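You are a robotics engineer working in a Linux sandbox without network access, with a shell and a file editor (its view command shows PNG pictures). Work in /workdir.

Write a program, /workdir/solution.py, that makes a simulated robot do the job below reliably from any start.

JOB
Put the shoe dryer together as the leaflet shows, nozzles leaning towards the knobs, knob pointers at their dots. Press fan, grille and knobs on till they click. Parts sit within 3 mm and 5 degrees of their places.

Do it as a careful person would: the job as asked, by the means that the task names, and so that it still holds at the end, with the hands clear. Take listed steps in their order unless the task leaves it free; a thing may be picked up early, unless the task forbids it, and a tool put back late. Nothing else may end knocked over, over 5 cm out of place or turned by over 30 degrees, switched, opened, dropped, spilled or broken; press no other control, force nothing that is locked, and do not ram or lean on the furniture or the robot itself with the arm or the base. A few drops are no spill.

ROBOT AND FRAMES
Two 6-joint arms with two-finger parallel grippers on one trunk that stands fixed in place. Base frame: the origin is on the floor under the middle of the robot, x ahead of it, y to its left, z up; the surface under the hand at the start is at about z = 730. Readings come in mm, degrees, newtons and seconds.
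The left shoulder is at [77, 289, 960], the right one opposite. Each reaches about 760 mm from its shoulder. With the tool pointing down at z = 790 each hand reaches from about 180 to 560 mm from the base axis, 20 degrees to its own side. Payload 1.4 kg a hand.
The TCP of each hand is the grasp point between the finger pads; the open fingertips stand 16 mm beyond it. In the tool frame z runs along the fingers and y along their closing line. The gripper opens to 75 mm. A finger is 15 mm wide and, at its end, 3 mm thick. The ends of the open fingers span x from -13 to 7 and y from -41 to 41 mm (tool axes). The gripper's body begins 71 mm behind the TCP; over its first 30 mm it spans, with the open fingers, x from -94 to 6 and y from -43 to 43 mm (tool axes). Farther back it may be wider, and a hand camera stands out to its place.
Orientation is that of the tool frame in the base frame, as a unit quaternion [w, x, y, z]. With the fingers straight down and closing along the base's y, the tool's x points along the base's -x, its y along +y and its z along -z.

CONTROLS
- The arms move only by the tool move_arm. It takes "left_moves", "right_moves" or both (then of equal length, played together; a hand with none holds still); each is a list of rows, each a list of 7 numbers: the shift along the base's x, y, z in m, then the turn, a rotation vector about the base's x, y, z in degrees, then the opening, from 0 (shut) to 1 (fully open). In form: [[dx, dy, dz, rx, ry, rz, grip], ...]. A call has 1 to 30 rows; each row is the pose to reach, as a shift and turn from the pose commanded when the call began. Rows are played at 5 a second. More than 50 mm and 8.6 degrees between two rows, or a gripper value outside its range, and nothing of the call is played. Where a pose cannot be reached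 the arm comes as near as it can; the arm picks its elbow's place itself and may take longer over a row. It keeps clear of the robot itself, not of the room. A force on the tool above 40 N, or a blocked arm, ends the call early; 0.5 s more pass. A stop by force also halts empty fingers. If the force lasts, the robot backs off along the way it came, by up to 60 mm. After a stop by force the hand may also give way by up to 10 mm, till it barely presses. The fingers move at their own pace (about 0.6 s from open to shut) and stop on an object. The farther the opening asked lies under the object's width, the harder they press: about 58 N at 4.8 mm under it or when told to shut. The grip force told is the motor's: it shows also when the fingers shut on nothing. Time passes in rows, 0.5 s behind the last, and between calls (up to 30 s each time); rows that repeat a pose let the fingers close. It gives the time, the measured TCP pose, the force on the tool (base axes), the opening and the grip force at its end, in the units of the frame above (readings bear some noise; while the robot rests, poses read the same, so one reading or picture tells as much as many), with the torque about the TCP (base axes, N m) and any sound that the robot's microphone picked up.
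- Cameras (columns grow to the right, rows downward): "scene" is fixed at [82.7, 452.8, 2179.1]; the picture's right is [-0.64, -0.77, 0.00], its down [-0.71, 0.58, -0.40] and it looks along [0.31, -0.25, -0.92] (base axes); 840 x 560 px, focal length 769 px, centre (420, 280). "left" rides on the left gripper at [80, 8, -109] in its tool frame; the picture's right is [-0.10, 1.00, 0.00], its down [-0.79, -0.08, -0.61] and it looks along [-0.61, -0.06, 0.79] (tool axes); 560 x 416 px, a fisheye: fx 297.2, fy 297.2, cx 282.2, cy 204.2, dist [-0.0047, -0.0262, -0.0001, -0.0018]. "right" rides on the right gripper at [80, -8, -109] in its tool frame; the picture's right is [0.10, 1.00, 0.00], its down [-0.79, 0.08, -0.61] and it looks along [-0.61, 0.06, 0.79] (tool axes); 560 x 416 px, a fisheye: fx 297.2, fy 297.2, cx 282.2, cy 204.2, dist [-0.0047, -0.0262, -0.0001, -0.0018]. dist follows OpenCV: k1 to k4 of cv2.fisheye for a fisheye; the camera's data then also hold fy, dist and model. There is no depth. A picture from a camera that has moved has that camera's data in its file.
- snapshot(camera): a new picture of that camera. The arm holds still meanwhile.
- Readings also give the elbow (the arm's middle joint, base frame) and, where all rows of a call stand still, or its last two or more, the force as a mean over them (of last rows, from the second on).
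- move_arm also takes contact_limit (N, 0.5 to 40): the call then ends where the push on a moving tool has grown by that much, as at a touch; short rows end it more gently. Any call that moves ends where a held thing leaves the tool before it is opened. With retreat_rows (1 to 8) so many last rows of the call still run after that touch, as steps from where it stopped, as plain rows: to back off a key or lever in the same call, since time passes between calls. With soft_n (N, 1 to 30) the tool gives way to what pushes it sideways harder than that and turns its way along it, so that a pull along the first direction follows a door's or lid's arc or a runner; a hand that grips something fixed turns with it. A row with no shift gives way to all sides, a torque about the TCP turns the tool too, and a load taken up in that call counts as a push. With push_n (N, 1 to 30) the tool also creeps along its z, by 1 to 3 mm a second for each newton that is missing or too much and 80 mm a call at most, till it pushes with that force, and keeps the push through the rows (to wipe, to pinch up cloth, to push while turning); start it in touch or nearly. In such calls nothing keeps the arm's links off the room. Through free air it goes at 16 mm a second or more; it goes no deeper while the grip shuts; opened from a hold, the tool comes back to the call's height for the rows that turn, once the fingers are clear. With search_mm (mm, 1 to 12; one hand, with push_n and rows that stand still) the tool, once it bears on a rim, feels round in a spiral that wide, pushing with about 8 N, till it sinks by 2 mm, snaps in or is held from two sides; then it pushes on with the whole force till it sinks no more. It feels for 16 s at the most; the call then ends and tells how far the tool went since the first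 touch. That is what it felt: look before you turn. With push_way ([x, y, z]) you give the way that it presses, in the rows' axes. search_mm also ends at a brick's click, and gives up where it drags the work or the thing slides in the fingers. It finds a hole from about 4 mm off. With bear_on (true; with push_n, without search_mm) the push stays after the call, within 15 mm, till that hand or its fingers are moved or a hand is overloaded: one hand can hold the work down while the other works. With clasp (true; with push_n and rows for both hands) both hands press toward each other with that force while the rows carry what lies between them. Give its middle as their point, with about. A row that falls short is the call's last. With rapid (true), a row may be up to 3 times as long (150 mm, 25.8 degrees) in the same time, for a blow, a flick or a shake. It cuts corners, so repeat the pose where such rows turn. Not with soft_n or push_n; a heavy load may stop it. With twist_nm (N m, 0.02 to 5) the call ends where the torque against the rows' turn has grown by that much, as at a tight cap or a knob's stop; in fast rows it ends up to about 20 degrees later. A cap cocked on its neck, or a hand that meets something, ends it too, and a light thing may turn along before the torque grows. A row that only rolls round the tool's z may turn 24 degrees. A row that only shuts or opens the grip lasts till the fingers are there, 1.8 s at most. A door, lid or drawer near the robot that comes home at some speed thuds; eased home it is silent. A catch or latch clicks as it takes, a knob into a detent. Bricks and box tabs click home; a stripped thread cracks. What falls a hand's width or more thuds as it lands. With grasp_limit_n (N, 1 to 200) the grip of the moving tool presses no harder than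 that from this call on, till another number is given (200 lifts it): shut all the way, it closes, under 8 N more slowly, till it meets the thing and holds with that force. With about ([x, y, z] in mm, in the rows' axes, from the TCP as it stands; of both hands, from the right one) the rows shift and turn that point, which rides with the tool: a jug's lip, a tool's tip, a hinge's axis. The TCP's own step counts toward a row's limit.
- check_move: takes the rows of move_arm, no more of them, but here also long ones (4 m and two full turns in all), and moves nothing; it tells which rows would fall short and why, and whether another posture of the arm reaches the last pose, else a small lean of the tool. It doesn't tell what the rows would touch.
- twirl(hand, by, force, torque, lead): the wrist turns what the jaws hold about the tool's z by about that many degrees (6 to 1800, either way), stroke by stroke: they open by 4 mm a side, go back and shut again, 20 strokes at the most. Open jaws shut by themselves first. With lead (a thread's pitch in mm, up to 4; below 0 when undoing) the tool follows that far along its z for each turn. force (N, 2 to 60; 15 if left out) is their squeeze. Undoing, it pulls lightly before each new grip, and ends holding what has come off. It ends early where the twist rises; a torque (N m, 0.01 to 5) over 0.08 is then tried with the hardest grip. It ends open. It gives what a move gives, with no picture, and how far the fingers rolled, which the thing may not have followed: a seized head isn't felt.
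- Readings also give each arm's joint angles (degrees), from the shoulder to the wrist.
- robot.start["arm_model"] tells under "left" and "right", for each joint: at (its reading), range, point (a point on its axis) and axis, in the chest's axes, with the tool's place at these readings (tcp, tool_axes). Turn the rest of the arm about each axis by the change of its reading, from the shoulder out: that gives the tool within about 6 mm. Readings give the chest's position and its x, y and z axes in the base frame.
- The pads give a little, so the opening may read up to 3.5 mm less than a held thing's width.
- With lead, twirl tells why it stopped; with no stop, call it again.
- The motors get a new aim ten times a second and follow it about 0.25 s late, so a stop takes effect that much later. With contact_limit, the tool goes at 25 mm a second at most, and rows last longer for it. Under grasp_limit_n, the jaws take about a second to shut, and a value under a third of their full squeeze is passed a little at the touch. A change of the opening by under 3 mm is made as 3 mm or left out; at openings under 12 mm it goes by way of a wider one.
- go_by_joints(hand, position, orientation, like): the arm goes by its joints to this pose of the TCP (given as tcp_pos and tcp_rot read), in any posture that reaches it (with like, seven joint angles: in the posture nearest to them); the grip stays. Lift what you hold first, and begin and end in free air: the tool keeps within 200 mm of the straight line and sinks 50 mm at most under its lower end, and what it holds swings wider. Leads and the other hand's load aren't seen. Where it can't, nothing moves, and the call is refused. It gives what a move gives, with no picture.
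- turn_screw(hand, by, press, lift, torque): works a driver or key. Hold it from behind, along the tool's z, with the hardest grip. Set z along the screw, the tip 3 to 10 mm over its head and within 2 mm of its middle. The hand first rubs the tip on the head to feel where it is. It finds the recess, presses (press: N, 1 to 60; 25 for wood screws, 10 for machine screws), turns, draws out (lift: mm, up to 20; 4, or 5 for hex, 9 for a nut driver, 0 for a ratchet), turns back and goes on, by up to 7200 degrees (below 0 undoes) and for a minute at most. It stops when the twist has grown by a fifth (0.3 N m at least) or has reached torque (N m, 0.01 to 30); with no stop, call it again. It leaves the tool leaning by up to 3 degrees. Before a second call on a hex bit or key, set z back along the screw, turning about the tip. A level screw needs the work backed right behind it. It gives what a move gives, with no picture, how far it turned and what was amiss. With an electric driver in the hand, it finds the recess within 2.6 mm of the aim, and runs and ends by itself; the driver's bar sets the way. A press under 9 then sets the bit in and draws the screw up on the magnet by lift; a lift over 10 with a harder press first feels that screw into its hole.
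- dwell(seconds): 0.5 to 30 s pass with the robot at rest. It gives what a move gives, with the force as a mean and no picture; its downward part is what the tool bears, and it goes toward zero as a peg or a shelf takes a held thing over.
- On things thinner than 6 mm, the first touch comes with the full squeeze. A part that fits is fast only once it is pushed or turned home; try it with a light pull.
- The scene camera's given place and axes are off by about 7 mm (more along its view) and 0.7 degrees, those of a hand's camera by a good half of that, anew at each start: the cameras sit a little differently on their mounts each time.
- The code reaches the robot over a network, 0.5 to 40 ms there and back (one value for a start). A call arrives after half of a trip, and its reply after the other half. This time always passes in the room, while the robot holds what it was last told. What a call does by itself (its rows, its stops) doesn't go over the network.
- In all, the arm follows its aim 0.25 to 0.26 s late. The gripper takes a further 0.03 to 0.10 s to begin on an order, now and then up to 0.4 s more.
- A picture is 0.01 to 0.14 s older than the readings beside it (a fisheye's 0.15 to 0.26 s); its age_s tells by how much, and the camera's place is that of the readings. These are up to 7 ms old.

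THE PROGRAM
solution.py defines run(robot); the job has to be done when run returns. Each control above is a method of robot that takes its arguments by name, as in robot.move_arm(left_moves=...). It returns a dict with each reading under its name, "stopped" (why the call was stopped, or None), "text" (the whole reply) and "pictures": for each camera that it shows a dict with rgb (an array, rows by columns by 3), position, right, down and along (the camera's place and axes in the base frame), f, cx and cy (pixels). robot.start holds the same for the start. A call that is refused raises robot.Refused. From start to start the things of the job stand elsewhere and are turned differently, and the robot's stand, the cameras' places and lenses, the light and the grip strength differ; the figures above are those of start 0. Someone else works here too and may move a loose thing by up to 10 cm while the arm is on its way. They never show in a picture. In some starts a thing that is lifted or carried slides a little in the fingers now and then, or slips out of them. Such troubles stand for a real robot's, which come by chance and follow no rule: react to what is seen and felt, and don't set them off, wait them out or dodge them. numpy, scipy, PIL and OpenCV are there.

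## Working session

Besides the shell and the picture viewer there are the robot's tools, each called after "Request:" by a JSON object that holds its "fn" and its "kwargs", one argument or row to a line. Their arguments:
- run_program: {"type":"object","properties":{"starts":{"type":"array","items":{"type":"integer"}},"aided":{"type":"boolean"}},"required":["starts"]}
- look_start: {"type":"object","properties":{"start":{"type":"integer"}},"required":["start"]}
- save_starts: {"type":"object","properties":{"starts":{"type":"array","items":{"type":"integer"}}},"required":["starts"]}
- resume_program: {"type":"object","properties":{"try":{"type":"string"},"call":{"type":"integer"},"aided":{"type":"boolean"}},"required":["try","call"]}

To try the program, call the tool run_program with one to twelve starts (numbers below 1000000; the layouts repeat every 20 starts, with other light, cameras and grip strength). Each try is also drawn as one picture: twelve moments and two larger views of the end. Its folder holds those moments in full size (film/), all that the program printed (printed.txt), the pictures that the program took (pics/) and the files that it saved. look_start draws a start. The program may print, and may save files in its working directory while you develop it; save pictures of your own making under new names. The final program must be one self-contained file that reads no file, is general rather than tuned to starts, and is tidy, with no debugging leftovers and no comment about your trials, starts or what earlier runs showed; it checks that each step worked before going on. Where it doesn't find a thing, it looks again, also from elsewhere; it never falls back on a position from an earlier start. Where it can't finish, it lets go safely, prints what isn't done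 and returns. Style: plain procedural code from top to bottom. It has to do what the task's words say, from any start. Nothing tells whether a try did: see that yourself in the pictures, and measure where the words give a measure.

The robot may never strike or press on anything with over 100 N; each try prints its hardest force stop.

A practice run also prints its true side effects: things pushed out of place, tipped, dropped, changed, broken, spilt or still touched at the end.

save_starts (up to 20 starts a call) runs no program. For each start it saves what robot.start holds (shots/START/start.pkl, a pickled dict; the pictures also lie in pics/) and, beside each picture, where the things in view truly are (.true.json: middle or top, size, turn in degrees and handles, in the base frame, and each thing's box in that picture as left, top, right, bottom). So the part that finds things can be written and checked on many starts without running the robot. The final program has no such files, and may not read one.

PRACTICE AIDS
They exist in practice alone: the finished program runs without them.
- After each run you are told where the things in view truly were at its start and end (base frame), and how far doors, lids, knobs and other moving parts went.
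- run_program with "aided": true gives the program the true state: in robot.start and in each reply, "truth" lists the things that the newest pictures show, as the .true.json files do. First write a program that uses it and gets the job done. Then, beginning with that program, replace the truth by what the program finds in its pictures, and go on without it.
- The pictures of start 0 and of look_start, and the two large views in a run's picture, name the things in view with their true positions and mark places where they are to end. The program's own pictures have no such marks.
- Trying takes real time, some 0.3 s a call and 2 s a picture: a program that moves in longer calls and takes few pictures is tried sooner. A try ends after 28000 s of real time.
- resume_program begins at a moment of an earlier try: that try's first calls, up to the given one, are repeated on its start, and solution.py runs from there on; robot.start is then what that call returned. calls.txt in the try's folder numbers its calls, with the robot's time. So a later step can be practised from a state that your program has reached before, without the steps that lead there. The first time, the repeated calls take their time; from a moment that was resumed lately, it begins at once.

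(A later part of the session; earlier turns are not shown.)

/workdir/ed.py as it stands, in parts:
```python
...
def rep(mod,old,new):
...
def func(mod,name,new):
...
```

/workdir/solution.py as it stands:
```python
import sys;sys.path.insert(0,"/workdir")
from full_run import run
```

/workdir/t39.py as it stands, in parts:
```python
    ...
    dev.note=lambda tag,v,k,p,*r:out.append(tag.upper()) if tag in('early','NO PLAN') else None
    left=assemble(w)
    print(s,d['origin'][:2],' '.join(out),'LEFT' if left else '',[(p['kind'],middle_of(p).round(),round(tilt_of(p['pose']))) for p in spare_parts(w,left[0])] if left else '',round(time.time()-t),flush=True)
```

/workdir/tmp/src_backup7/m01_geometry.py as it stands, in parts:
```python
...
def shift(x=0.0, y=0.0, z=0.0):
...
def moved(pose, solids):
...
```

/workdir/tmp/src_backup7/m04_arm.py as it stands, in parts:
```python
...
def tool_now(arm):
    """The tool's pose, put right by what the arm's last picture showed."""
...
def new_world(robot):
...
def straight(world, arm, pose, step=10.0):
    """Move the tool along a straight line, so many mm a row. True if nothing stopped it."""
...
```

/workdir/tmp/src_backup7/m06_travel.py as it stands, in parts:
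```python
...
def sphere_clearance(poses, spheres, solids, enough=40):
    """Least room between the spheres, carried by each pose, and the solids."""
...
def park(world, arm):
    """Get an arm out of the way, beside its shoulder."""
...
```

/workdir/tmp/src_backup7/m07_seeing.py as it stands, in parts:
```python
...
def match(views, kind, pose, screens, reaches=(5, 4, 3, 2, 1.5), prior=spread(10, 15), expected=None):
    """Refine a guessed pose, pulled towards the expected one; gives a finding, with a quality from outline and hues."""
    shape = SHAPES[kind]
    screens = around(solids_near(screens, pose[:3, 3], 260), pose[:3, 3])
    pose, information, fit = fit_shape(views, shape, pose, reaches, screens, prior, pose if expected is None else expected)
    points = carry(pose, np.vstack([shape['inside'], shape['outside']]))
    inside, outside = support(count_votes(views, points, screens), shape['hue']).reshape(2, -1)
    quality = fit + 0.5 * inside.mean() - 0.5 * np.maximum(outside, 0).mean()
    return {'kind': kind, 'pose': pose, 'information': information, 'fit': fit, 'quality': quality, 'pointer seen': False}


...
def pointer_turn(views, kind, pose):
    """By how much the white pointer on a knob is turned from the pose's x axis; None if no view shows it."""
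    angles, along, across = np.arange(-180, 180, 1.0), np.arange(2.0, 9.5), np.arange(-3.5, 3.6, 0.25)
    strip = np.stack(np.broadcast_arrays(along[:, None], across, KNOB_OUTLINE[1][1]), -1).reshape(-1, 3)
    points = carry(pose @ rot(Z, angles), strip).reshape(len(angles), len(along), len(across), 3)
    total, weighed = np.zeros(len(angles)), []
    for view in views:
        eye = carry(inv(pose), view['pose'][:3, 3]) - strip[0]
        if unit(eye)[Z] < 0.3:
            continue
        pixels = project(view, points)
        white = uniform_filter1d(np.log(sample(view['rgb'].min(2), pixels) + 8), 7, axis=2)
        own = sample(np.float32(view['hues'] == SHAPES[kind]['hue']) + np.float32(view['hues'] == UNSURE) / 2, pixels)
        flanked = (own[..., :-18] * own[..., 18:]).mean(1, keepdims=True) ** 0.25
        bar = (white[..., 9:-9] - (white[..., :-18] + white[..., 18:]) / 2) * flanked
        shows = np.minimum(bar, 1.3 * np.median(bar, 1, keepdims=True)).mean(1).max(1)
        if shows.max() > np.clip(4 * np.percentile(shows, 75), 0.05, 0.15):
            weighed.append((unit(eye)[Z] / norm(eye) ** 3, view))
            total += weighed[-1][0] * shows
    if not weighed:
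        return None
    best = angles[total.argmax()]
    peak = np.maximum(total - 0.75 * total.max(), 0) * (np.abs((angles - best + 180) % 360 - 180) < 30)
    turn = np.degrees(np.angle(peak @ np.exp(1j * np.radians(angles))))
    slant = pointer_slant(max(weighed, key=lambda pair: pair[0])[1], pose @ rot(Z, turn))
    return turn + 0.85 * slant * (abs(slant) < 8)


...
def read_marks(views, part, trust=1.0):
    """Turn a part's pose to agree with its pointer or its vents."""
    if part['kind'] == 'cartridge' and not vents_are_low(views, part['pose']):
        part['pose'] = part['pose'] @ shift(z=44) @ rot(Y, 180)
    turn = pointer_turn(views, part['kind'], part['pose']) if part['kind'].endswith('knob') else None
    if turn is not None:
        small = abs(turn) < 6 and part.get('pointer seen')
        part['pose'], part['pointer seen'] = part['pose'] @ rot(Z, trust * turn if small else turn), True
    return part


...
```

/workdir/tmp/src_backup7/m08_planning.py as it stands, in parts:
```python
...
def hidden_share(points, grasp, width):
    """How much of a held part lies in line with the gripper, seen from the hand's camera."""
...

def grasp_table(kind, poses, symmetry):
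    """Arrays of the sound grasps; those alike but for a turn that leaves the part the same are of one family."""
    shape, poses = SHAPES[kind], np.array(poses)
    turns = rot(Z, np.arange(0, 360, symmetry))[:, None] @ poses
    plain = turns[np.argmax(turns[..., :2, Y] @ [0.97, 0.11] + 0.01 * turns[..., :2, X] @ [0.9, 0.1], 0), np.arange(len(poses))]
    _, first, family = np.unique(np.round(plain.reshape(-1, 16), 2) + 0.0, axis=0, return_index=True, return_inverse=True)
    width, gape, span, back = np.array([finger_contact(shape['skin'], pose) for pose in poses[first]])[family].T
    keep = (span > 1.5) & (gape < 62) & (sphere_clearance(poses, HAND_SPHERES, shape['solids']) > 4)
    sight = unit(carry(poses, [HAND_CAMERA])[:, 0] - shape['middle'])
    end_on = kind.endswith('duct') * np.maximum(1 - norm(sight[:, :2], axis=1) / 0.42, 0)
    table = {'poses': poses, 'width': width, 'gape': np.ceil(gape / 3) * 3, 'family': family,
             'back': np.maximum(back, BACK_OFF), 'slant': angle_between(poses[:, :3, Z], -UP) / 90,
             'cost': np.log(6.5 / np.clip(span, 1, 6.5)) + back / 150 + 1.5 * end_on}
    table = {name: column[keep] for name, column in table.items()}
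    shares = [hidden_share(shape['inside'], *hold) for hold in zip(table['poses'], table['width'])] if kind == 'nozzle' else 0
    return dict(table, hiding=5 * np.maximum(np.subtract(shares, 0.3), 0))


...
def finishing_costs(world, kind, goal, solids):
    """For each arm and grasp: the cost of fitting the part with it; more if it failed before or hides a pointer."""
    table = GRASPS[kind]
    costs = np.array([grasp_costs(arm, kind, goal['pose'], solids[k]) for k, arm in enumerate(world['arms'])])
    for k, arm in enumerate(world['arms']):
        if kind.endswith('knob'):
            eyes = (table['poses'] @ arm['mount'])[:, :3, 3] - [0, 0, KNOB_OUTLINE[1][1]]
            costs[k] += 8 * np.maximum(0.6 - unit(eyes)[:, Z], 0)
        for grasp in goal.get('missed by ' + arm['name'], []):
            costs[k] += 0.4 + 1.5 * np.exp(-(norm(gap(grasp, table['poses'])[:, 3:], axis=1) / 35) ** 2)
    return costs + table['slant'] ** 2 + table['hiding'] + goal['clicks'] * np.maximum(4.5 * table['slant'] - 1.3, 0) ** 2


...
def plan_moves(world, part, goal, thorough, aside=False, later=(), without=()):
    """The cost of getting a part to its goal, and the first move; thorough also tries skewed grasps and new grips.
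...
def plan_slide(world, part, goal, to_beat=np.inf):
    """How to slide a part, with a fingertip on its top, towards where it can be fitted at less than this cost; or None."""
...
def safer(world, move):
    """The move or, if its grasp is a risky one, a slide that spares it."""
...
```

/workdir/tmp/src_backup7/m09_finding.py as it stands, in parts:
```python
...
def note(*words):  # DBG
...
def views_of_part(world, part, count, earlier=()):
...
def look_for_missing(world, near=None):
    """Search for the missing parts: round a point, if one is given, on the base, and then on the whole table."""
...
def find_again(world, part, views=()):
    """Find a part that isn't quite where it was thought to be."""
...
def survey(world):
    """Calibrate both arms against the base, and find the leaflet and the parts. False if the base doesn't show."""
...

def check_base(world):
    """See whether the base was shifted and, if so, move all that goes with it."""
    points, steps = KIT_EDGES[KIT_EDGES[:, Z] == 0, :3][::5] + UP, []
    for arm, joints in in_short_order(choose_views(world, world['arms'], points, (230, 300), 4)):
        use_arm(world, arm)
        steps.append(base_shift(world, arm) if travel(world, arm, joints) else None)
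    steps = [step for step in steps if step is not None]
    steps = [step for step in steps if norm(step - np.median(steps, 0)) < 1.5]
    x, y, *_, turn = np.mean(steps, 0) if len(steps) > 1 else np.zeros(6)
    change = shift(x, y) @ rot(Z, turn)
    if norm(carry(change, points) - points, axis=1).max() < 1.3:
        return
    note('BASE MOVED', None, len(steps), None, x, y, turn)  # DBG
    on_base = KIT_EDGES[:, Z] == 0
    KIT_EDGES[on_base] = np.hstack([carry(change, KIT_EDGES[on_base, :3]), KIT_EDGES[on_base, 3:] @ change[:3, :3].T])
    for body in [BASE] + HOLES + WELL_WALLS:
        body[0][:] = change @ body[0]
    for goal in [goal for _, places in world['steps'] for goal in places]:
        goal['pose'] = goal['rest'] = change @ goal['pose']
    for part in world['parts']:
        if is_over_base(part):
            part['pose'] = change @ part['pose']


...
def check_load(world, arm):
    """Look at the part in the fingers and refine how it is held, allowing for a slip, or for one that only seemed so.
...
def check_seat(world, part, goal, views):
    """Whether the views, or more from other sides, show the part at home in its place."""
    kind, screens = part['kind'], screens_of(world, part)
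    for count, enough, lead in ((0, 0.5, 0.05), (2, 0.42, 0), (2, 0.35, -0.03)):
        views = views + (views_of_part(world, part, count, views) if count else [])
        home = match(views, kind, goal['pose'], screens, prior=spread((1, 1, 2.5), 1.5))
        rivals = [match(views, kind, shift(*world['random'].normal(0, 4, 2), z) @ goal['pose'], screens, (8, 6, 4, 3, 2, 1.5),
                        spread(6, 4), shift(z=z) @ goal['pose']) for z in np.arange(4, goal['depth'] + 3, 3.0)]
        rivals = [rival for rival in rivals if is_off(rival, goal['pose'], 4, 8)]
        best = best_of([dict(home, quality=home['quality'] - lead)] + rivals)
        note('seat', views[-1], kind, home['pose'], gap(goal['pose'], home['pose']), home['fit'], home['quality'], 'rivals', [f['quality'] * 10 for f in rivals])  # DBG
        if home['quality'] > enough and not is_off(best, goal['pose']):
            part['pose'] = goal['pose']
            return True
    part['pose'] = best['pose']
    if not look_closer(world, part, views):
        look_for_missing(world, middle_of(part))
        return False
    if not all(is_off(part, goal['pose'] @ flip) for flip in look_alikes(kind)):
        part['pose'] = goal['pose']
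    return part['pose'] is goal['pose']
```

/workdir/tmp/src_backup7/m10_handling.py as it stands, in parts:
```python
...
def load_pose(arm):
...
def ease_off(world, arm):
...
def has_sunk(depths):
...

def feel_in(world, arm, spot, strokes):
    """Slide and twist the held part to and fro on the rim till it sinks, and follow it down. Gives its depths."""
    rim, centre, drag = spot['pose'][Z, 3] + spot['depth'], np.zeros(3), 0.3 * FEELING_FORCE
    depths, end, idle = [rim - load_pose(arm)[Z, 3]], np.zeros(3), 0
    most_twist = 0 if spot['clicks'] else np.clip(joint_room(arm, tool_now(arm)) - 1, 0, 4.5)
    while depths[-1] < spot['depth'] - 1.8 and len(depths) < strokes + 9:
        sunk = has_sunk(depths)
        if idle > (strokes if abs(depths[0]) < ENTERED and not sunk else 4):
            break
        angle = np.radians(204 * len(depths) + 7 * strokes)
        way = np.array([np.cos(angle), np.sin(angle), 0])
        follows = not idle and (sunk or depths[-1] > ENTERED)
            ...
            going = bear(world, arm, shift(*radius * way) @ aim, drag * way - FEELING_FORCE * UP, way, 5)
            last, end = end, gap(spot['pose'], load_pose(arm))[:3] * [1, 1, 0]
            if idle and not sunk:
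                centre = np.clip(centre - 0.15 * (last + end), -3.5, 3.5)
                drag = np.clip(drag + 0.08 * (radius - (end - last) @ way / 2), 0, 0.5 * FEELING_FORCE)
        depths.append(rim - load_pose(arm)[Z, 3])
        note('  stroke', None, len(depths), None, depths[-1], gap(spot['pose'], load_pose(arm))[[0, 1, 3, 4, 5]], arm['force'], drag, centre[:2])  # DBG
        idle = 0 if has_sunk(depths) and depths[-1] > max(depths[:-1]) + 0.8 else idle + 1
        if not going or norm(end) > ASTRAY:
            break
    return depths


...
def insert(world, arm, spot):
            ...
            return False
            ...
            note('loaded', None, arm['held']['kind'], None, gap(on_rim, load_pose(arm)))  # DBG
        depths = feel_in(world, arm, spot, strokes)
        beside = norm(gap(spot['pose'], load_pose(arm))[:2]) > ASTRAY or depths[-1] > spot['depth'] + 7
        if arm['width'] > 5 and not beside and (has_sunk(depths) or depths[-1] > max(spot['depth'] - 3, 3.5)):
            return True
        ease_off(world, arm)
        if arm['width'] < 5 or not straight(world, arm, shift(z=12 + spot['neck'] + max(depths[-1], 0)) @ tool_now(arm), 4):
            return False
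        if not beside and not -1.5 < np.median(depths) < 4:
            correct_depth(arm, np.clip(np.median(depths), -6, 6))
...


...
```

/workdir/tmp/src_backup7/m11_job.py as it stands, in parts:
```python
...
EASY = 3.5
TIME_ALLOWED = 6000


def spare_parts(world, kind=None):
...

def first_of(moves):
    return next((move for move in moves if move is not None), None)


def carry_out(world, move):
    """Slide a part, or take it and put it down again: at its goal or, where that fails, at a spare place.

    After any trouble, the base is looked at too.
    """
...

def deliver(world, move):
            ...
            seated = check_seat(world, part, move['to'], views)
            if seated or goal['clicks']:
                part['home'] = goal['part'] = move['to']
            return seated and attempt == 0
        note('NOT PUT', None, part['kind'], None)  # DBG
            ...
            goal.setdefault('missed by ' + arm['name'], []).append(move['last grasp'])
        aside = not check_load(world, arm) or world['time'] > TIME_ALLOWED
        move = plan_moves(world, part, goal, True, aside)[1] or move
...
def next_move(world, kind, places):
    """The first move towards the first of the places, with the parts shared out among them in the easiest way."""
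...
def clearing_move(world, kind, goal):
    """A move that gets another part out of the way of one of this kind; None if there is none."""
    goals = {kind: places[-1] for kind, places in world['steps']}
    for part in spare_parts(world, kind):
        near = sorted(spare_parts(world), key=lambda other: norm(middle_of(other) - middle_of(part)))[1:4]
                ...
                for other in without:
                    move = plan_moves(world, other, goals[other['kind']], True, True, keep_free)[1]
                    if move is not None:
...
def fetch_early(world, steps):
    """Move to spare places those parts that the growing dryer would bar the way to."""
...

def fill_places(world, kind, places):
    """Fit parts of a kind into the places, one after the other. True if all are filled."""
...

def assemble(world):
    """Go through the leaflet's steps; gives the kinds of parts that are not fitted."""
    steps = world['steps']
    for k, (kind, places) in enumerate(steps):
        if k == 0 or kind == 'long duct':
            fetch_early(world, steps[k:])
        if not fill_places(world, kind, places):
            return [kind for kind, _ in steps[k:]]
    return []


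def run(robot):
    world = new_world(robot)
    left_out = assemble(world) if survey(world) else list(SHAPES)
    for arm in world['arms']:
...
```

```bash
cd /workdir; cat ed.py; cat src/m06_travel.py; grep -n "'home'\|'part'\]" src/*.py *.py | grep -v "^t[0-9]" | head -30
```

```text
"""dev: small replace helper"""
import glob
def rep(mod,old,new):
    f=glob.glob(f'/workdir/src/{mod}*.py')[0];s=open(f).read()
    assert s.count(old)==1,(mod,s.count(old),old[:60])
    open(f,'w').write(s.replace(old,new))
def func(mod,name,new):
    f=glob.glob(f'/workdir/src/{mod}*.py')[0];s=open(f).read()
    a=s.index(f'\ndef {name}(')+1;lines=s[a:].split('\n');n=1
    while n<len(lines) and (not lines[n] or lines[n][0] in ' )'):n+=1
    while not lines[n-1].strip():n-=1
    b=a+len('\n'.join(lines[:n]))
    s=s[:a]+new.strip('\n')+s[b:] if new.strip() else s[:a]+s[b:].lstrip('\n')
    open(f,'w').write(s)
# ---------------------------------------------------------------- keeping clear and getting about

HAND_SPHERES = np.array([[x, y, -70, 16] for x in (-81, -56, -31, -7) for y in (-31, -10, 10, 31)]
                        + [[-44, 0, -105, 34], [-44, 0, -135, 36], [-44, 0, -168, 55]]
                        + [[82, y, -121, 21.5] for y in (-8, 8)] + [[x, 0, -122, 15] for x in (-5, 15, 35, 55)], float)
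WRIST_SPHERES = np.array([[-42, 0, 0, 42], [-72, 0, 0, 42]], float)
FOREARM_SPHERES = np.array([[0, 0, -back, 50] for back in range(0, 201, 50)] + [[0, 0, -FOREARM, 65]])
LIFTS = (0, 8, 18, 32)
IN_REACH = solid(15, 0, 15 - TABLE_FRONT, 480, -999, 999)
AIM = unit(np.array([-0.3, 0, 0.95]))


def gripper_spheres(opening):
    """Rows of (x, y, z, radius) that cover the gripper in its tool frame."""
    rows = []
    for z in (14.5, 9, 3, -4, -12, -21, -32, -45, -58):
        front, back, inner, outer = (np.interp(-z, -FINGER_Z, sizes)
                                     for sizes in (FINGER_FRONT, FINGER_BACK, FINGER_INNER, FINGER_OUTER))
        radius = (outer - inner) / 2
        for x in np.linspace(back + radius, front - radius, int((front - back) / (5 + radius)) + 2):
            rows += [[x, side * (opening / 2 + inner + radius), z, radius] for side in (1, -1)]
    return np.vstack([rows, HAND_SPHERES])


def sphere_clearance(poses, spheres, solids, enough=40):
    """Least room between the spheres, carried by each pose, and the solids."""
    middle = (spheres[:, :3].max(0) + spheres[:, :3].min(0)) / 2
    span = np.max(norm(spheres[:, :3] - middle, axis=1) + spheres[:, 3])
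    centres, hubs = carry(poses, spheres[:, :3]), carry(poses, [middle])[:, 0]
    room = np.full(len(poses), float(enough))
    for body in solids:
        near = np.flatnonzero(distance_to(body, hubs) - span < np.maximum(room, 0) - 1e9 * (room < -8))
        if len(near):
            room[near] = np.minimum(room[near], np.min(distance_to(body, centres[near]) - spheres[:, 3], 1))
    return room


def arm_clearance(arm, joints, spheres, solids, enough=40):
    """Least room of the gripper's spheres, the wrist and the forearm, for each set of joint readings."""
    elbow, wrist, hand, tool = (arm['root'] @ link for link in links(arm['side'], joints + arm['offsets']))
    bodies = ((tool, spheres, solids), (hand, WRIST_SPHERES, solids), (wrist, FOREARM_SPHERES, solids),
              (inv(elbow) @ tool, spheres, [solid(0, 0, 46, 46, -330, 0, 46)]))
    return np.min([sphere_clearance(*body, enough) for body in bodies], 0)


def robot_shelf(arm):
    columns = [solid(COLUMN[X], side * COLUMN[Y], 60, 60, 860, 1010, 60) for side in (1, -1)]
    return moved(arm['stand'], [solid(0, 0, 178, 448, 783, 870)] + columns)


def parking(arm):
    return np.array([62.0 * arm['side'], -20, 120, 65, 0, 0])


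def loose_solids(world, without=()):
    """Solids of the leaflet and of the parts whose places are known."""
    solids = list(world['leaflet'])
    for part in world['parts']:
        if not any(part is other for other in without):
            solids += moved(part['pose'], SHAPES[part['kind']]['solids'])
    return solids


def parked_solids(arm):
    _, wrist, hand, tool = (arm['root'] @ link for link in links(arm['side'], parking(arm) + arm['offsets']))
    return (moved(wrist, [solid(0, 0, 55, 55, -300, 50)]) + moved(hand, [solid(-57, 0, 57, 42, -42, 42)])
            + moved(tool, [solid(8, 0, 108, 55, -220, 20)]))


def obstacles(world, arm, without=()):
    others = [body for other in world['arms'] if other is not arm for body in parked_solids(other)]
    return GROUND + FIXTURES + WALLS + CLOTH + robot_shelf(arm) + others + world['unseen'] + loose_solids(world, without)


def load_spheres(arm):
    """The gripper's spheres as it is now, with those of the part it holds."""
    spheres = gripper_spheres(arm['width'])
    if arm['held'] is None:
        return spheres
    load = SHAPES[arm['held']['kind']]['spheres']
    return np.vstack([spheres, np.column_stack([carry(arm['in hand'], load[:, :3]), load[:, 3]])])


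def level_routes(arm, start, goal):
    """Routes on which the tool keeps to a level and to a straight line, as far as the joints allow."""
    shares = np.linspace(0, 1, 5)
    tools = tool_pose(arm, start + np.outer(shares, goal - start))
    line, routes = np.linspace(tools[0, :3, 3], tools[-1, :3, 3], len(shares)), []
    for level in range(60, 261, 40):
        tools[:, :3, 3] = np.maximum(line, [-999, -999, level])
        routes.append([start, *joints_for(arm, tools[joint_room(arm, tools) > 2]), goal])
    return routes


def drop_risk(arm, route):
    """How long a route takes, weighted by how easily a part that slips out on it would bounce out of reach."""
    path = np.vstack([route[:1]] + [np.linspace(a, b, 7)[1:] for a, b in zip(route, route[1:])])
    points = tool_pose(arm, path)[:, :3, 3]
    times = np.maximum(np.abs(np.diff(path, axis=0)).max(1) / 9, norm(np.diff(points, axis=0), axis=1) / 42)
    heights = np.maximum(points[1:, Z], 60) - TABLE
    return times @ ((heights / 350) ** 2 + np.exp(np.minimum(distance_to(IN_REACH, points[1:]) / (20 + 0.45 * heights), 0.5)))


def lowered(arm, route, is_free, random):
    """The route, bent bit by bit towards the least risk for a carried part."""
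    route = route[:1] + [point for a, b in zip(route, route[1:]) if np.any(a != b)
                         for point in np.linspace(a, b, int(np.abs(b - a).max() / 20) + 2)[1:]]
    for _ in range(60 * (len(route) - 2)):
        k = random.integers(1, len(route) - 1)
        joints = route[k] + random.random() * ((route[k - 1] + route[k + 1]) / 2 - route[k]) + random.normal(0, 2, 6)
        tool = shift(*random.normal([0, 0, -12], 16)) @ tool_pose(arm, joints)
        way = [route[k - 1], joints_for(arm, tool), route[k + 1]]
        if (joint_room(arm, tool) > 3 and drop_risk(arm, way) < drop_risk(arm, route[k - 1:k + 2]) - 0.01
                and is_free(*way[:2], 8) and is_free(*way[1:], 8)):
            route[k] = way[1]
    return route


def travel(world, arm, goal, margin=14):
    """Take the arm to the goal joint readings along a free way. True if it got there."""
    solids, spheres, start = obstacles(world, arm, [arm['held']]), load_spheres(arm), arm['joints']
    ends = tool_pose(arm, np.array([start, goal]))[:, :3, 3]
    at_ends = arm_clearance(arm, np.array([start, goal]), spheres, solids)
    known = {}

    def is_free(a, b, more=0):
        key = a.tobytes(), b.tobytes(), more
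        if key not in known:
            path = np.linspace(a, b, int(np.abs(b - a) @ [1, 1, 0.8, 0.5, 0.4, 0.3] / 1.2) + 2)
            away = norm(tool_pose(arm, path)[:, None, :3, 3] - ends, axis=2)
            needed = np.minimum(margin + more, np.min(at_ends - 1.5 + (0.12 + more / 100) * away, 1))
            known[key] = np.all(arm_clearance(arm, path, spheres, solids) > needed)
        return known[key]

    raised = [[end - [0, lift, 0, 0, 0, 0] for lift in LIFTS] for end in (start, goal)]
    routes = sorted(([start, a, b, goal] for a in raised[0] for b in raised[1]), key=lambda r: -r[1][1] - r[2][1])
    for wide in np.repeat([8, 16, 30], 40):
        a, b = (np.clip(end + world['random'].normal([0, -wide, 0, 0, 0, 0], wide), JOINT_LOW + 3, JOINT_HIGH - 3)
                for end in (start, goal))
        routes.append([start, a, b, goal])
    if arm['held'] is not None:
        routes = sorted(routes + level_routes(arm, start, goal), key=lambda route: drop_risk(arm, route))
    for route in routes:
        if is_free(*route[-2:]) and all(is_free(a, b) for a, b in zip(route, route[1:])):
            if arm['held'] is None:
                return follow(world, arm, route[1:])
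            risk, top = drop_risk(arm, route), tool_pose(arm, np.array(route))[:, Z, 3].max()  # DBG
            route = lowered(arm, route, is_free, world['random'])
            note('route', None, len(route), None, risk, drop_risk(arm, route), top, tool_pose(arm, np.array(route))[:, Z, 3].max(), ends[0], ends[1])  # DBG
            return follow(world, arm, route[1:], pace=0.8)
    return False


def park(world, arm):
    """Get an arm out of the way, beside its shoulder."""
    return np.abs(arm['joints'] - parking(arm)).max() < 3 or travel(world, arm, parking(arm))


def use_arm(world, arm):
    for other in world['arms']:
        if other is not arm:
            park(world, other)


def viewpoints(world, arm, targets, distances, count):
    """Random free postures from which the arm's camera is aimed at one of the targets."""
    random = world['random']
    aimed = rot(Y, np.degrees(np.arctan2(-AIM[X], AIM[Z]))) @ shift(*-arm['mount'][:3, 3])
    poses = (shift(*targets[random.integers(len(targets), size=count)].T) @ rot(Z, random.uniform(0, 360, count))
             @ rot(Y, 180 - 58 * np.sqrt(random.random(count))) @ rot(Z, random.uniform(0, 360, count))
             @ shift(z=-random.uniform(*distances, count)) @ aimed)
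    joints = joints_for(arm, poses[joint_room(arm, poses) > 8])
    joints = joints[(np.abs(joints[:, 0] - 10 * arm['side']) < 65) & (np.abs(joints[:, 4]) < 60)]
    return joints[arm_clearance(arm, joints, load_spheres(arm), obstacles(world, arm)) > 20]


def choose_views(world, arms, points, distances, count, earlier=(), without=()):
    """Postures (arm, joints) that together show the points from near and from many sides."""
    choices = [(arm, joints) for arm in arms for joints in viewpoints(world, arm, points, distances, 2500)[:250]]
    if not choices:
        return []
    screens = FIXTURES + robot_shelf(arms[0]) + loose_solids(world, without)
    cameras = np.array([tool_pose(arm, joints) @ arm['mount'] for arm, joints in choices] + list(earlier))
    local = carry(inv(cameras), points)
    across, down = (np.degrees(np.arctan2(local[..., k], np.hypot(local[..., 1 - k], local[..., Z]))) for k in (X, Y))
    seen = (local[..., Z] > 0) & (np.hypot(across, 1.2 * down) < 47) & (down > -35) & (down < 0.6 * np.abs(across) - 9)
    for k, camera in enumerate(cameras):
        seen[k, seen[k]] = ~hidden(camera[:3, 3], points[seen[k]], screens)
    rays = cameras[:, None, :3, 3] - points
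    worth = seen * np.minimum(distances[0] / norm(rays, axis=2), 1) * np.minimum(unit(rays)[..., Z] / 0.7, 1)
    novelty, need = np.full(seen.shape, 45.0), np.ones(len(points))
    picked = list(range(len(choices), len(cameras)))
    for turn in range(len(earlier) + count):
        if turn == len(picked):
            gain = (worth * novelty * need).sum(1)[:len(choices)]
            effort = [np.abs(joints - arm['joints']).max() for arm, joints in choices]
            picked.append(int(np.argmax(gain / (1 + np.array(effort) / 900))))
        k = picked[turn]
        novelty = np.where(seen[k], np.minimum(novelty, angle_between(rays, rays[k])), novelty)
        need *= 1 - 0.5 * worth[k]
    return [choices[k] for k in dict.fromkeys(picked[len(earlier):])]


def in_short_order(choices):
    """The postures arm by arm, each followed by its nearest."""
    ordered, waiting = [], list(choices)
    while waiting:
        arm, joints = ordered[-1] if ordered else (waiting[0][0], waiting[0][0]['joints'])
        costs = [np.abs(j - joints).max() if a is arm else 999 + np.abs(j - a['joints']).max() for a, j in waiting]
        ordered.append(waiting.pop(int(np.argmin(costs))))
    return ordered


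def look(world, arm):
    view = take_view(world, arm)
    if arm['held'] is not None:
        arm['held']['pose'] = tool_pose(arm, arm['joints']) @ arm['in hand']
    view['anchored'] = anchor(arm, view, (4, 2.5, 1.5), robot_shelf(arm) + loose_solids(world))
    view['arm'] = arm
    arm['drift'] = view['pose'] @ inv(tool_pose(arm, view['joints']) @ arm['mount'])
    if 'tint' in arm:
        fallen = any(is_over_base(part) and abs(part['pose'][Z, Z]) < 0.7 for part in world['parts'] if part is not arm['held'])
        label_hues(view, arm['tint'], world['leaflet'], fallen)
    return view


def look_from(world, choices):
    views = []
    for arm, joints in in_short_order(choices):
        use_arm(world, arm)
        if travel(world, arm, joints):
            views.append(look(world, arm))
    return views


def find_kit(world, arm):
    """Calibrate an arm against the base from a ring of postures above it. True if the base was found."""
    use_arm(world, arm)
    for x, y in ((0, 0), (0, 130), (0, -130), (110, 0), (-110, 0)):
        pose = shift(x - 70, y, 175) @ rot(Y, -15) @ DOWN
        if joint_room(arm, pose) > 5 and follow(world, arm, [joints_for(arm, pose)]):
            view = take_view(world, arm)
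            view['pose'], quality = find_base(view)
            if quality > 0.45 and anchor(arm, view, (8, 5, 3, 2, 1.5), []):
                break
    else:
        return False
    points = np.array([[x, y, 0.0] for x in (-60, 0, 60) for y in (-100, 0, 100)])
    views = [view]
    for _, joints in in_short_order(choose_views(world, [arm], points, (230, 300), 6, [view['pose']])):
        if travel(world, arm, joints, margin=30):
            view = take_view(world, arm)
            pose, quality = find_base(view)
            view['pose'] = pose if quality > 0.45 else view['pose']
            anchor(arm, view, (8, 5, 3, 2, 1.5), [])
            views.append(view)
    find_fingers(arm, views)
    return len(arm['sightings']) >= 4


src/m08_planning.py:397:    if move is None or not is_risky(move['part']['kind'], move['skew']) or move['part'].get('slides', 0) > 1:
src/m08_planning.py:399:    return plan_slide(world, move['part'], move['goal'], move['cost'] - 2) or move
src/m10_handling.py:35:    rocking = (move['part']['kind'] == 'nozzle') * (1 if abs(move['grasp'][Y, Y]) < 0.5 else 0.2)
src/m10_handling.py:41:    arm, part, grasp = move['arm'], move['part'], move['grasp']
src/m10_handling.py:71:    arm, part, step = move['arm'], move['part'], move['step']
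src/m10_handling.py:245:    arm, part, spot = move['arm'], move['part'], move['to']
src/m11_job.py:8:    return [part for part in world['parts'] if 'home' not in part and kind in (None, part['kind'])]
src/m11_job.py:22:    note('MOVE', None, move['part']['kind'], None, move['arm']['name'], middle_of(move['part']), move['part']['pose'][Z, Z], 'to', move['to']['pose'][:3, 3], move['to']['pose'][Z, Z], 'skew', move['skew'], 'slant', move['slant'], len(move['chain']), len(getattr(world['robot'], 'log', [])), time.time() - world['t0'])  # DBG
src/m11_job.py:29:    arm, part, goal = move['arm'], move['part'], move['goal']
src/m11_job.py:39:                part['home'] = goal['part'] = move['to']
src/m11_job.py:114:            note('early', None, kind, None, middle_of(move['part']))  # DBG
exp_peck.py:8:    arm, part, goal = move['arm'], move['part'], move['to'];kind=part['kind']
exp_search.py:9:    arm, part, goal = move['arm'], move['part'], move['to'];kind=part['kind']
```

```bash
cd /workdir; cat full_run.py; cat t69.py; cat build.py
```

```text
import sys,traceback
sys.path.insert(0,'/workdir')
import dev
from dev import *
from rec import Rec
def run(robot):
    r=Rec(robot);made=[]
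    orig=dev.new_world
    def nw(rb):
        w=orig(rb);w['t0']=time.time();made.append(w);CUR.append(w);return w
    dev.new_world=nw;dev.TIME_ALLOWED=3200
    try:dev.run(r)
    except Exception:print(traceback.format_exc()[-700:])
    finally:
        save_tiles();r.save();w=made[0];print(len(r.log),'calls',round(time.time()-w['t0']),'s')
        pickle.dump({k:v for k,v in w.items() if k!='robot'},open('world.pkl','wb'))
from dev import *
K=pickle.load(open('tmp/knobs.pkl','rb'))
def fine(view,pose,lo=2.0,hi=9.6,level=0.4,top=KNOB_OUTLINE[1][1],mode=0,half=2.2):
    along,across=np.arange(lo,hi,0.25),np.arange(-half,half+.01,0.1)
    strip=np.stack(np.broadcast_arrays(along[:,None],across,top),-1)
    ch=view['rgb'].min(2)
    for _ in range(4):
        white=sample(ch,project(view,carry(pose,strip.reshape(-1,3)))).reshape(len(along),-1)
        if mode&1:white=white**2.2
        floor=np.linspace(white[:,:3].mean(1),white[:,-3:].mean(1),len(across)).T
        white=white-floor
        bar=np.maximum(white-level*white.max(1,keepdims=True),0)+1e-9
        mid=bar@across/bar.sum(1)
        i,j=np.triu_indices(len(along),8)
        slope=np.median((mid[j]-mid[i])/(along[j]-along[i])) if not mode&2 else np.polyfit(along,mid,1)[0]
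        off=np.median(mid-slope*along)
        pose=pose@shift(y=off)@rot(Z,np.degrees(np.arctan(slope)))
    return pose,np.std(mid-slope*along),off
def yaw(p):return np.degrees(np.arctan2(p[1,0],p[0,0]))
w=lambda a:(a+180)%360-180
R=[]
opts=[{},{'mode':1},{'mode':2},{'mode':3},{'lo':1.5,'hi':10.1},{'level':.6},{'level':.25},{'half':1.8},{'half':2.6}]
for run,i,tag,kind,pose,v in K:
    v=full_view(v)
    t=pointer_turn([v],kind,pose)
    if t is None:continue
    p=pose@rot(Z,t);tr=v['truth']['yaw']+90
    if abs(w(yaw(p)-tr))>20:print('far',run,i,tag,w(yaw(p)-tr));continue
    F=[fine(v,p,**o) for o in opts]
    el=unit(carry(inv(pose),v['pose'][:3,3])-[0,0,17.6])[Z]
    R.append((run,i,tag,el,w(yaw(p)-tr),[w(yaw(f[0])-tr) for f in F],F[0][1],(inv(p)@F[0][0])[1,3]))
for r in R:
    if r[2]=='load':print(r[0],r[1],r[2],'%.2f'%r[3],'%.1f'%r[4],np.round(r[5],1),'%.2f %.2f'%r[6:])
for tag in('load','seat','check'):
    E=np.array([[r[4]]+r[5] for r in R if r[2]==tag]);print(tag,len(E),'rms',np.sqrt((E**2).mean(0)),'\n  max',np.abs(E).max(0),'\n  mean',E.mean(0))
print()
for k in range(len(opts)):
  for tag in('load',):
    E=np.array([[r[4]]+r[5] for r in R if r[2]==tag]);print(opts[k],[(wt,round(np.sqrt(np.mean((wt*E[:,0]+(1-wt)*E[:,k+1])**2)),2),round(np.abs(wt*E[:,0]+(1-wt)*E[:,k+1]).max(),1)) for wt in(0,.15,.25,.35,.5)])
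"""concatenate src/m*.py into solution.py without the debug lines"""
import glob,sys
parts=[]
for f in sorted(glob.glob('/workdir/src/m*.py')):
    parts.append('\n'.join(l for l in open(f).read().split('\n') if not l.endswith('# DBG')).strip('\n'))
s='\n\n\n'.join(parts)+'\n'
while '\n\n\n\n' in s:s=s.replace('\n\n\n\n','\n\n\n')
assert 'note(' not in s
compile(s,'solution.py','exec')
open(sys.argv[1] if len(sys.argv)>1 else '/workdir/solution.py','w').write(s);print(s.count('\n'),'lines')
```

```bash
cd /workdir; cat > tmp/e67.py <<'EOF'
from ed import *
# 1. insertion
rep('m10',"""def feel_in(world, arm, spot, strokes):""","""def leeway(spot, sunk):
    \"\"\"How far to the side a part may get and still be over its place; a stack of ducts leans along with a spigot in it.\"\"\"
    return ASTRAY * (2 if sunk and spot['depth'] == SPIGOT else 1)


def feel_in(world, arm, spot, strokes):""")
rep('m10',"""    rim, centre, drag = spot['pose'][Z, 3] + spot['depth'], np.zeros(3), 0.3 * FEELING_FORCE
""","""    rim, centre = spot['pose'][Z, 3] + spot['depth'], np.zeros(3)
    drag = FEELING_FORCE * (0.15 if spot['depth'] == SPIGOT else 0.3)
""")
rep('m10',"if not going or norm(end) > ASTRAY:","if not going or norm(end) > leeway(spot, has_sunk(depths)):")
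rep('m10',"""        depths = feel_in(world, arm, spot, strokes)
        beside = norm(gap(spot['pose'], load_pose(arm))[:2]) > ASTRAY or depths[-1] > spot['depth'] + 7
        if arm['width'] > 5 and not beside and (has_sunk(depths) or depths[-1] > max(spot['depth'] - 3, 3.5)):
            return True
        ease_off(world, arm)
        if arm['width'] < 5 or not straight(world, arm, shift(z=12 + spot['neck'] + max(depths[-1], 0)) @ tool_now(arm), 4):
            return False
""","""        depths, spot['tried'] = feel_in(world, arm, spot, strokes), True
        sunk, too_deep = has_sunk(depths) or depths[-1] > max(spot['depth'] - 3, 3.5), depths[-1] > spot['depth'] + 7
        beside = too_deep or norm(gap(spot['pose'], load_pose(arm))[:2]) > leeway(spot, sunk)
        if arm['width'] > 5 and sunk and not beside:
            return True
        ease_off(world, arm)
        raised = shift(z=12 + spot['neck'] + max(depths[-1], 0)) @ tool_now(arm)
        if arm['width'] < 5 or not straight(world, arm, raised, 4) or too_deep:
            return False
""")
# 2. deliver
rep('m11',"""            if seated or goal['clicks']:
                part['home'] = goal['part'] = move['to']
""","""            if seated or goal['clicks']:
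                goal['part'], part['fitted'] = part, True
""")
rep('m11',"aside = not check_load(world, arm) or world['time'] > TIME_ALLOWED","aside = not check_load(world, arm) or attempt > 0 or 'tried' in move['to'] or world['time'] > TIME_ALLOWED")
rep('m11',"if 'home' not in part and kind","if 'fitted' not in part and kind")
rep('m11',"""    After any trouble, the base is looked at too.""","""    After any trouble, the base and the stack that the part is meant for are looked at too.""")
rep('m11',"""        check_base(world)
""","""        check_base(world)
        check_stack(world, move['goal']['pose'][:2, 3])
""")
# 3. costs
rep('m08',"""    shares = [hidden_share(shape['inside'], *hold) for hold in zip(table['poses'], table['width'])] if kind == 'nozzle' else 0
    return dict(table, hiding=5 * np.maximum(np.subtract(shares, 0.3), 0))
""","""    return dict(table, awkward=table['slant'] ** 2 + (nozzle_costs(table) if kind == 'nozzle' else 0))
""")
rep('m08',"""def grasp_table(kind, poses, symmetry):""","""def nozzle_costs(table):
    \"\"\"What makes a nozzle hard to fit: a slanted hand, one that hides it, and pads on its bend, where it rocks.\"\"\"
    shares = np.array([hidden_share(SHAPES['nozzle']['inside'], *hold) for hold in zip(table['poses'], table['width'])])
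    rocking = (np.abs(table['poses'][:, Y, Y]) < 0.5) * np.interp(table['width'], [20, 26], [1, 2])
    return table['slant'] ** 2 + 5 * np.maximum(shares - 0.3, 0) + rocking


def grasp_table(kind, poses, symmetry):""")
rep('m08',"costs + table['slant'] ** 2 + table['hiding'] + goal","costs + table['awkward'] + goal")
# 4. recovery
rep('m09',"""    return part['pose'] is goal['pose']
""","""    return part['pose'] is goal['pose']


def check_stack(world, socket):
    \"\"\"Go down the stack on a socket till a part shows in its place; those above it count as loose again.\"\"\"
    for goal in [goal for _, places in world['steps'] for goal in places][::-1]:
        if 'part' in goal and goal['depth'] == SPIGOT and norm(goal['pose'][:2, 3] - socket) < 40:
            part = goal['part']
            views = views_of_part(world, part, 1)
            if not views or check_seat(world, part, dict(goal, pose=part['pose']), views):
                return
            note('UNSEATED', None, part['kind'], None, goal['pose'][:3, 3])  # DBG
            del goal['part'], part['fitted']
""")
func('m11','fill_places','''
def move_out_of_place(world, kind, goal):
    """A move for a loose part that lies in or over the goal; None if there is none."""
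    way_in = shift(z=goal['depth'] + np.array([4.0, 20])) @ goal['pose']
    for part in spare_parts(world):
        if sphere_clearance(way_in, SHAPES[kind]['spheres'], moved(part['pose'], SHAPES[part['kind']]['solids'])).min() < 0:
            other_kind = part['kind'] != kind
            return plan_moves(world, part, dict(world['steps'])[part['kind']][-1] if other_kind else goal, True, other_kind)[1]
    return None


def work_on(world, kind, empty):
    """Make a move towards filling the first of these empty places. False if no way is left."""
    if not spare_parts(world, kind):
        look_for_missing(world)
    if not spare_parts(world, kind):
        return False
    move = (move_out_of_place(world, kind, empty[0])
            or safer(world, next_move(world, kind, empty))
            or first_of(plan_slide(world, part, empty[0]) for part in spare_parts(world, kind))
            or clearing_move(world, kind, empty[0]))
    if move is not None:
        carry_out(world, move)
        return True
    note('NO PLAN', None, kind, None)  # DBG
    for part in spare_parts(world, kind):
        find_again(world, part)
    empty[0]['dead ends'] = empty[0].get('dead ends', 0) + 1
    return empty[0]['dead ends'] < 3


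def open_steps(world):
    """The leaflet's steps that are not done: a kind of part and its empty places."""
    steps = [(kind, [goal for goal in places if 'part' not in goal]) for kind, places in world['steps']]
    return [(kind, empty) for kind, empty in steps if empty]
''')
func('m11','assemble','''
def assemble(world):
    """Work on the first step that isn't done, till the stacks are seen to stand complete or no way is left."""
    clear_before = ['fan wheel', 'long duct']
    while open_steps(world) and world['time'] < TIME_ALLOWED:
        kind, empty = open_steps(world)[0]
        if kind in clear_before:
            clear_before.remove(kind)
            fetch_early(world, open_steps(world))
        if not work_on(world, kind, empty):
            return
        for socket in [] if open_steps(world) else SOCKETS:
            check_stack(world, socket)
''')
func('m11','run','''
def run(robot):
    world = new_world(robot)
    if survey(world):
        assemble(world)
    for arm in world['arms']:
        park(world, arm)
    left_out = [kind for kind, _ in open_steps(world)]
    print('Not fitted: ' + ', '.join(left_out) if left_out else 'The shoe dryer is put together.')
''')
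rep('m11',"""    goals = {kind: places[-1] for kind, places in world['steps']}
""","")
rep('m11',"plan_moves(world, other, goals[other['kind']], True, True, keep_free)[1]","plan_moves(world, other, last_place(world, other), True, True, keep_free)[1]")
rep('m11',"dict(world['steps'])[part['kind']][-1] if other_kind","last_place(world, part) if other_kind")
rep('m11',"""def first_of(moves):""","""def last_place(world, part):
    return dict(world['steps'])[part['kind']][-1]


def first_of(moves):""")
# 5. pointer
rep('m07','''"""By how much the white pointer on a knob is turned from the pose's x axis; None if no view shows it."""''','''"""By how much the white pointer on a knob is turned from the pose's x axis, and how clearly it shows (0: not at all)."""''')
rep('m07',"total, weighed = np.zeros(len(angles)), []","total, weighed, clearness = np.zeros(len(angles)), [], 0")
rep('m07',"flanked = (own[..., :-18] * own[..., 18:]).mean(1, keepdims=True) ** 0.25","flanked = np.maximum((own[..., :-18] * own[..., 18:]).mean(1, keepdims=True) ** 0.25, 0.7)")
rep('m07',"""            total += weighed[-1][0] * shows
    if not weighed:
        return None
""","""            total, clearness = total + weighed[-1][0] * shows, max(clearness, shows.max())
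    if not weighed:
        return 0, 0
""")
rep('m07',"    return turn + 0.85 * slant * (abs(slant) < 8)","    return turn + 0.85 * slant * (abs(slant) < 8), clearness")
rep('m07',"""    turn = pointer_turn(views, part['kind'], part['pose']) if part['kind'].endswith('knob') else None
    if turn is not None:
        small = abs(turn) < 6 and part.get('pointer seen')
        part['pose'], part['pointer seen'] = part['pose'] @ rot(Z, trust * turn if small else turn), True
""","""    turn, clearness = pointer_turn(views, part['kind'], part['pose']) if part['kind'].endswith('knob') else (0, 0)
    if clearness > (part['pointer seen'] / 2 if abs(turn) > 30 else 0):
        part['pose'] = part['pose'] @ rot(Z, trust * turn if abs(turn) < 6 and part['pointer seen'] else turn)
        part['pointer seen'] = max(clearness, part['pointer seen'] if abs(turn) <= 30 else 0)
""")
rep('m07',"'pointer seen': False}","'pointer seen': 0}")
EOF
PYTHONPATH=. python3 tmp/e67.py && grep -n "def new_world" -A22 src/m04_arm.py; cat t39.py; grep -n "hiding" src/*.py
```

```text
101:def new_world(robot):
102-    world = {'robot': robot, 'arms': [{'name': hand, 'side': side} for hand, side in SIDES.items()], 'parts': [],
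103-             'unseen': [], 'leaflet': [], 'heard': [], 'random': np.random.default_rng(0), 'steps': leaflet_steps()}
104-    note_readings(world, robot.start)
105-    for arm in world['arms']:
106-        arm['given mount'] = inv(links(arm['side'], arm['joints'])[-1]) @ camera_pose(robot.start['pictures'][arm['name']])
107-        arm['aim'] = arm['joints']
108-        arm['kit guess'] = shift(470, 0, 730 - TABLE)
109-        arm['opening'], arm['sightings'], arm['held'], arm['drift'] = FULL_OPENING, [], None, np.eye(4)
110-        arm['tcp seen'] = []
111-        set_calibration(arm, np.zeros(18))
112-    return world
113-
114-
115-def calibrate(arm):
116-    """Fit the arm's place, joint offsets and camera mount to the camera poses found from the kit's edges."""
117-    joints, seen, weights = (np.array(column) for column in zip(*arm['sightings'][-60:]))
118-
119-    def misfit(values):
120-        set_calibration(arm, values)
121-        errors = np.einsum('nij,nj->ni', weights, gap(tool_pose(arm, joints) @ arm['mount'], seen))
122-        errors /= (1 + np.sum(errors ** 2, 1, keepdims=True) / 25) ** 0.25
123-        fingers = [carry(arm['mount'], point) / FINGER_ERROR for point in arm['tcp seen']]
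"""kinematic dry run of the planner on saved surveys"""
from dev import *
import dev
from t22 import light_world
for s in map(int,sys.argv[1:]):
    w,d=light_world(s);w['time']=0;w['steps']=leaflet_steps();w['t0']=t=time.time();out=[]
    for a in w['arms']:a['held']=None
    def co(world,m):
        if 'step' in m:return sl(world,m)
        p=m['part'];out.append(f"{p['kind'][0]}{p['kind'][1]}:{m['arm']['name'][0]}"+(f"s{m['skew']:.0f}" if m['skew'] else '')+(f"/{m['slant']:.0f}" if m['slant']>50 else '')+('' if m['last'] else '>'))
        p['pose']=m['to']['rest']
        if m['last']:p['home']=m['goal']['part']=m['to']
        else:p['detours']=p.get('detours',0)+1
    def sl(world,m):
        p=m['part'];out.append(f"SLIDE:{m['arm']['name'][0]}{fmt(m['step'][:2])}");p['pose']=shift(*m['step'])@p['pose'];p['slides']=p.get('slides',0)+1
    dev.slide=sl;dev.carry_out=co;dev.find_again=lambda *a:None;dev.look_for_missing=lambda *a:None
    dev.note=lambda tag,v,k,p,*r:out.append(tag.upper()) if tag in('early','NO PLAN') else None
    left=assemble(w)
    print(s,d['origin'][:2],' '.join(out),'LEFT' if left else '',[(p['kind'],middle_of(p).round(),round(tilt_of(p['pose']))) for p in spare_parts(w,left[0])] if left else '',round(time.time()-t),flush=True)
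```

```bash
cd /workdir; cat > tmp/e68.py <<'EOF'
from ed import *
rep('m11',"""    while open_steps(world) and world['time'] < TIME_ALLOWED:
        kind, empty = open_steps(world)[0]
""","""    for _ in range(MOST_MOVES):
        if not open_steps(world) or world['time'] > TIME_ALLOWED:
            return
        kind, empty = open_steps(world)[0]
""")
rep('m11',"TIME_ALLOWED = 6000\n","TIME_ALLOWED, MOST_MOVES = 6000, 120\n")
EOF
PYTHONPATH=. python3 tmp/e68.py
for f in t39.py t65.py; do sed -i "s/p\['home'\]=m\['goal'\]\['part'\]=m\['to'\]/p['fitted']=True;m['goal']['part']=p/; s/left=assemble(w)/dev.check_stack=lambda *a:None;assemble(w);left=[k for k,_ in open_steps(w)]/" $f; done
(timeout 560 python3 t39.py 0 1 2 3 4 5 6 7 8 9 > tmp/dryA.txt 2>&1 &) ; timeout 560 python3 t39.py 10 11 12 13 14 15 16 17 18 19 > tmp/dryB.txt 2>&1; sleep 5; cat tmp/dryA.txt tmp/dryB.txt
```

```text
0 [499.  -9.] EARLY SLIDE:l[-39.4 6.9] EARLY lo:ls32/135> fa:r du:r gr:l ca:l ca:l he:l ti:r lo:l lo:ls30/120> lo:r/55 lo:l lo:r/70 sh:l sh:r no:r/130> no:r> no:l/55 no:r no:l/55> no:l no:r   88
1 [449.  41.] fa:r du:r gr:l ca:l ca:l he:l ti:r lo:l/105> lo:l/50 lo:l/110> lo:l/60 lo:l lo:l sh:l sh:l no:r/65 no:r/70> no:r> no:r> no:r> no:r no:rs21> no:r/51 no:r   105
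2 [399. -59.] fa:r du:r gr:r ca:l ca:l he:rs21 ti:l lo:l lo:l/105> lo:r/60 lo:l/120> lo:rs15/50 lo:l/105> lo:r/60> lo:r sh:l sh:r SLIDE:r[15.3 12.9] no:r no:r no:r no:rs21/135> no:r/61   196
3 [499.  -9.] fa:r du:r gr:l ca:l ca:l he:l ti:r/90> ti:r lo:l/85> lo:l/55 lo:ls14/130> lo:r/55 lo:l lo:l/105> lo:l/50 sh:l sh:l/65 no:r> no:l/55 no:r> no:r/58 no:rs14> no:rs21> no:r no:r   105
10 [449.  41.] EARLY SLIDE:r[-105.0 0.0] fa:r> fa:r du:r gr:l ca:l ca:l he:l ti:l lo:l/85> lo:l lo:l/50 lo:l lo:l/120> lo:r/55 sh:l/120> sh:r/65 sh:r/55 no:r> no:l/55 no:r> no:r> no:r no:l/90> no:r> no:r no:r   123
11 [449.  -9.] fa:r du:r gr:l ca:l ca:r he:l ti:l EARLY no:rs21/95> lo:l lo:l/115> lo:r lo:l lo:l/80 sh:l sh:l/55 no:l> no:r> no:l> no:l no:r no:l no:r   123
12 [549. -59.] EARLY lo:rs28/75> EARLY SLIDE:l[-35.0 60.6] EARLY SLIDE:l[-6.4 36.2] EARLY SLIDE:l[-18.2 103.4] EARLY no:rs21> fa:r du:r gr:r ca:l/55 ca:l> ca:r he:r ti:r lo:l/105> lo:l/50 lo:r lo:l lo:l/90 sh:ls21/130> sh:l/130> sh:l/65 sh:r/55 no:rs15/135> no:r/58 no:rs15 no:r/55> no:r no:r/58   132
13 [449.  -9.] fa:r du:r gr:l ca:l ca:l he:r ti:r lo:l lo:l/100> lo:r/60 lo:l lo:l/120> lo:l/55 sh:l sh:r/50 no:rs15> no:l/55 no:r no:r/110> no:l> no:l no:r   79
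14 [499.  41.] fa:l du:r gr:l ca:l ca:r he:l ti:l lo:l lo:l/115> lo:r/55 lo:l lo:l/105> lo:l/55 sh:l sh:ls30/110> sh:r/55 no:r/59> no:l/55 no:r> no:r/72 no:r/68> no:l/55 no:r   90
```

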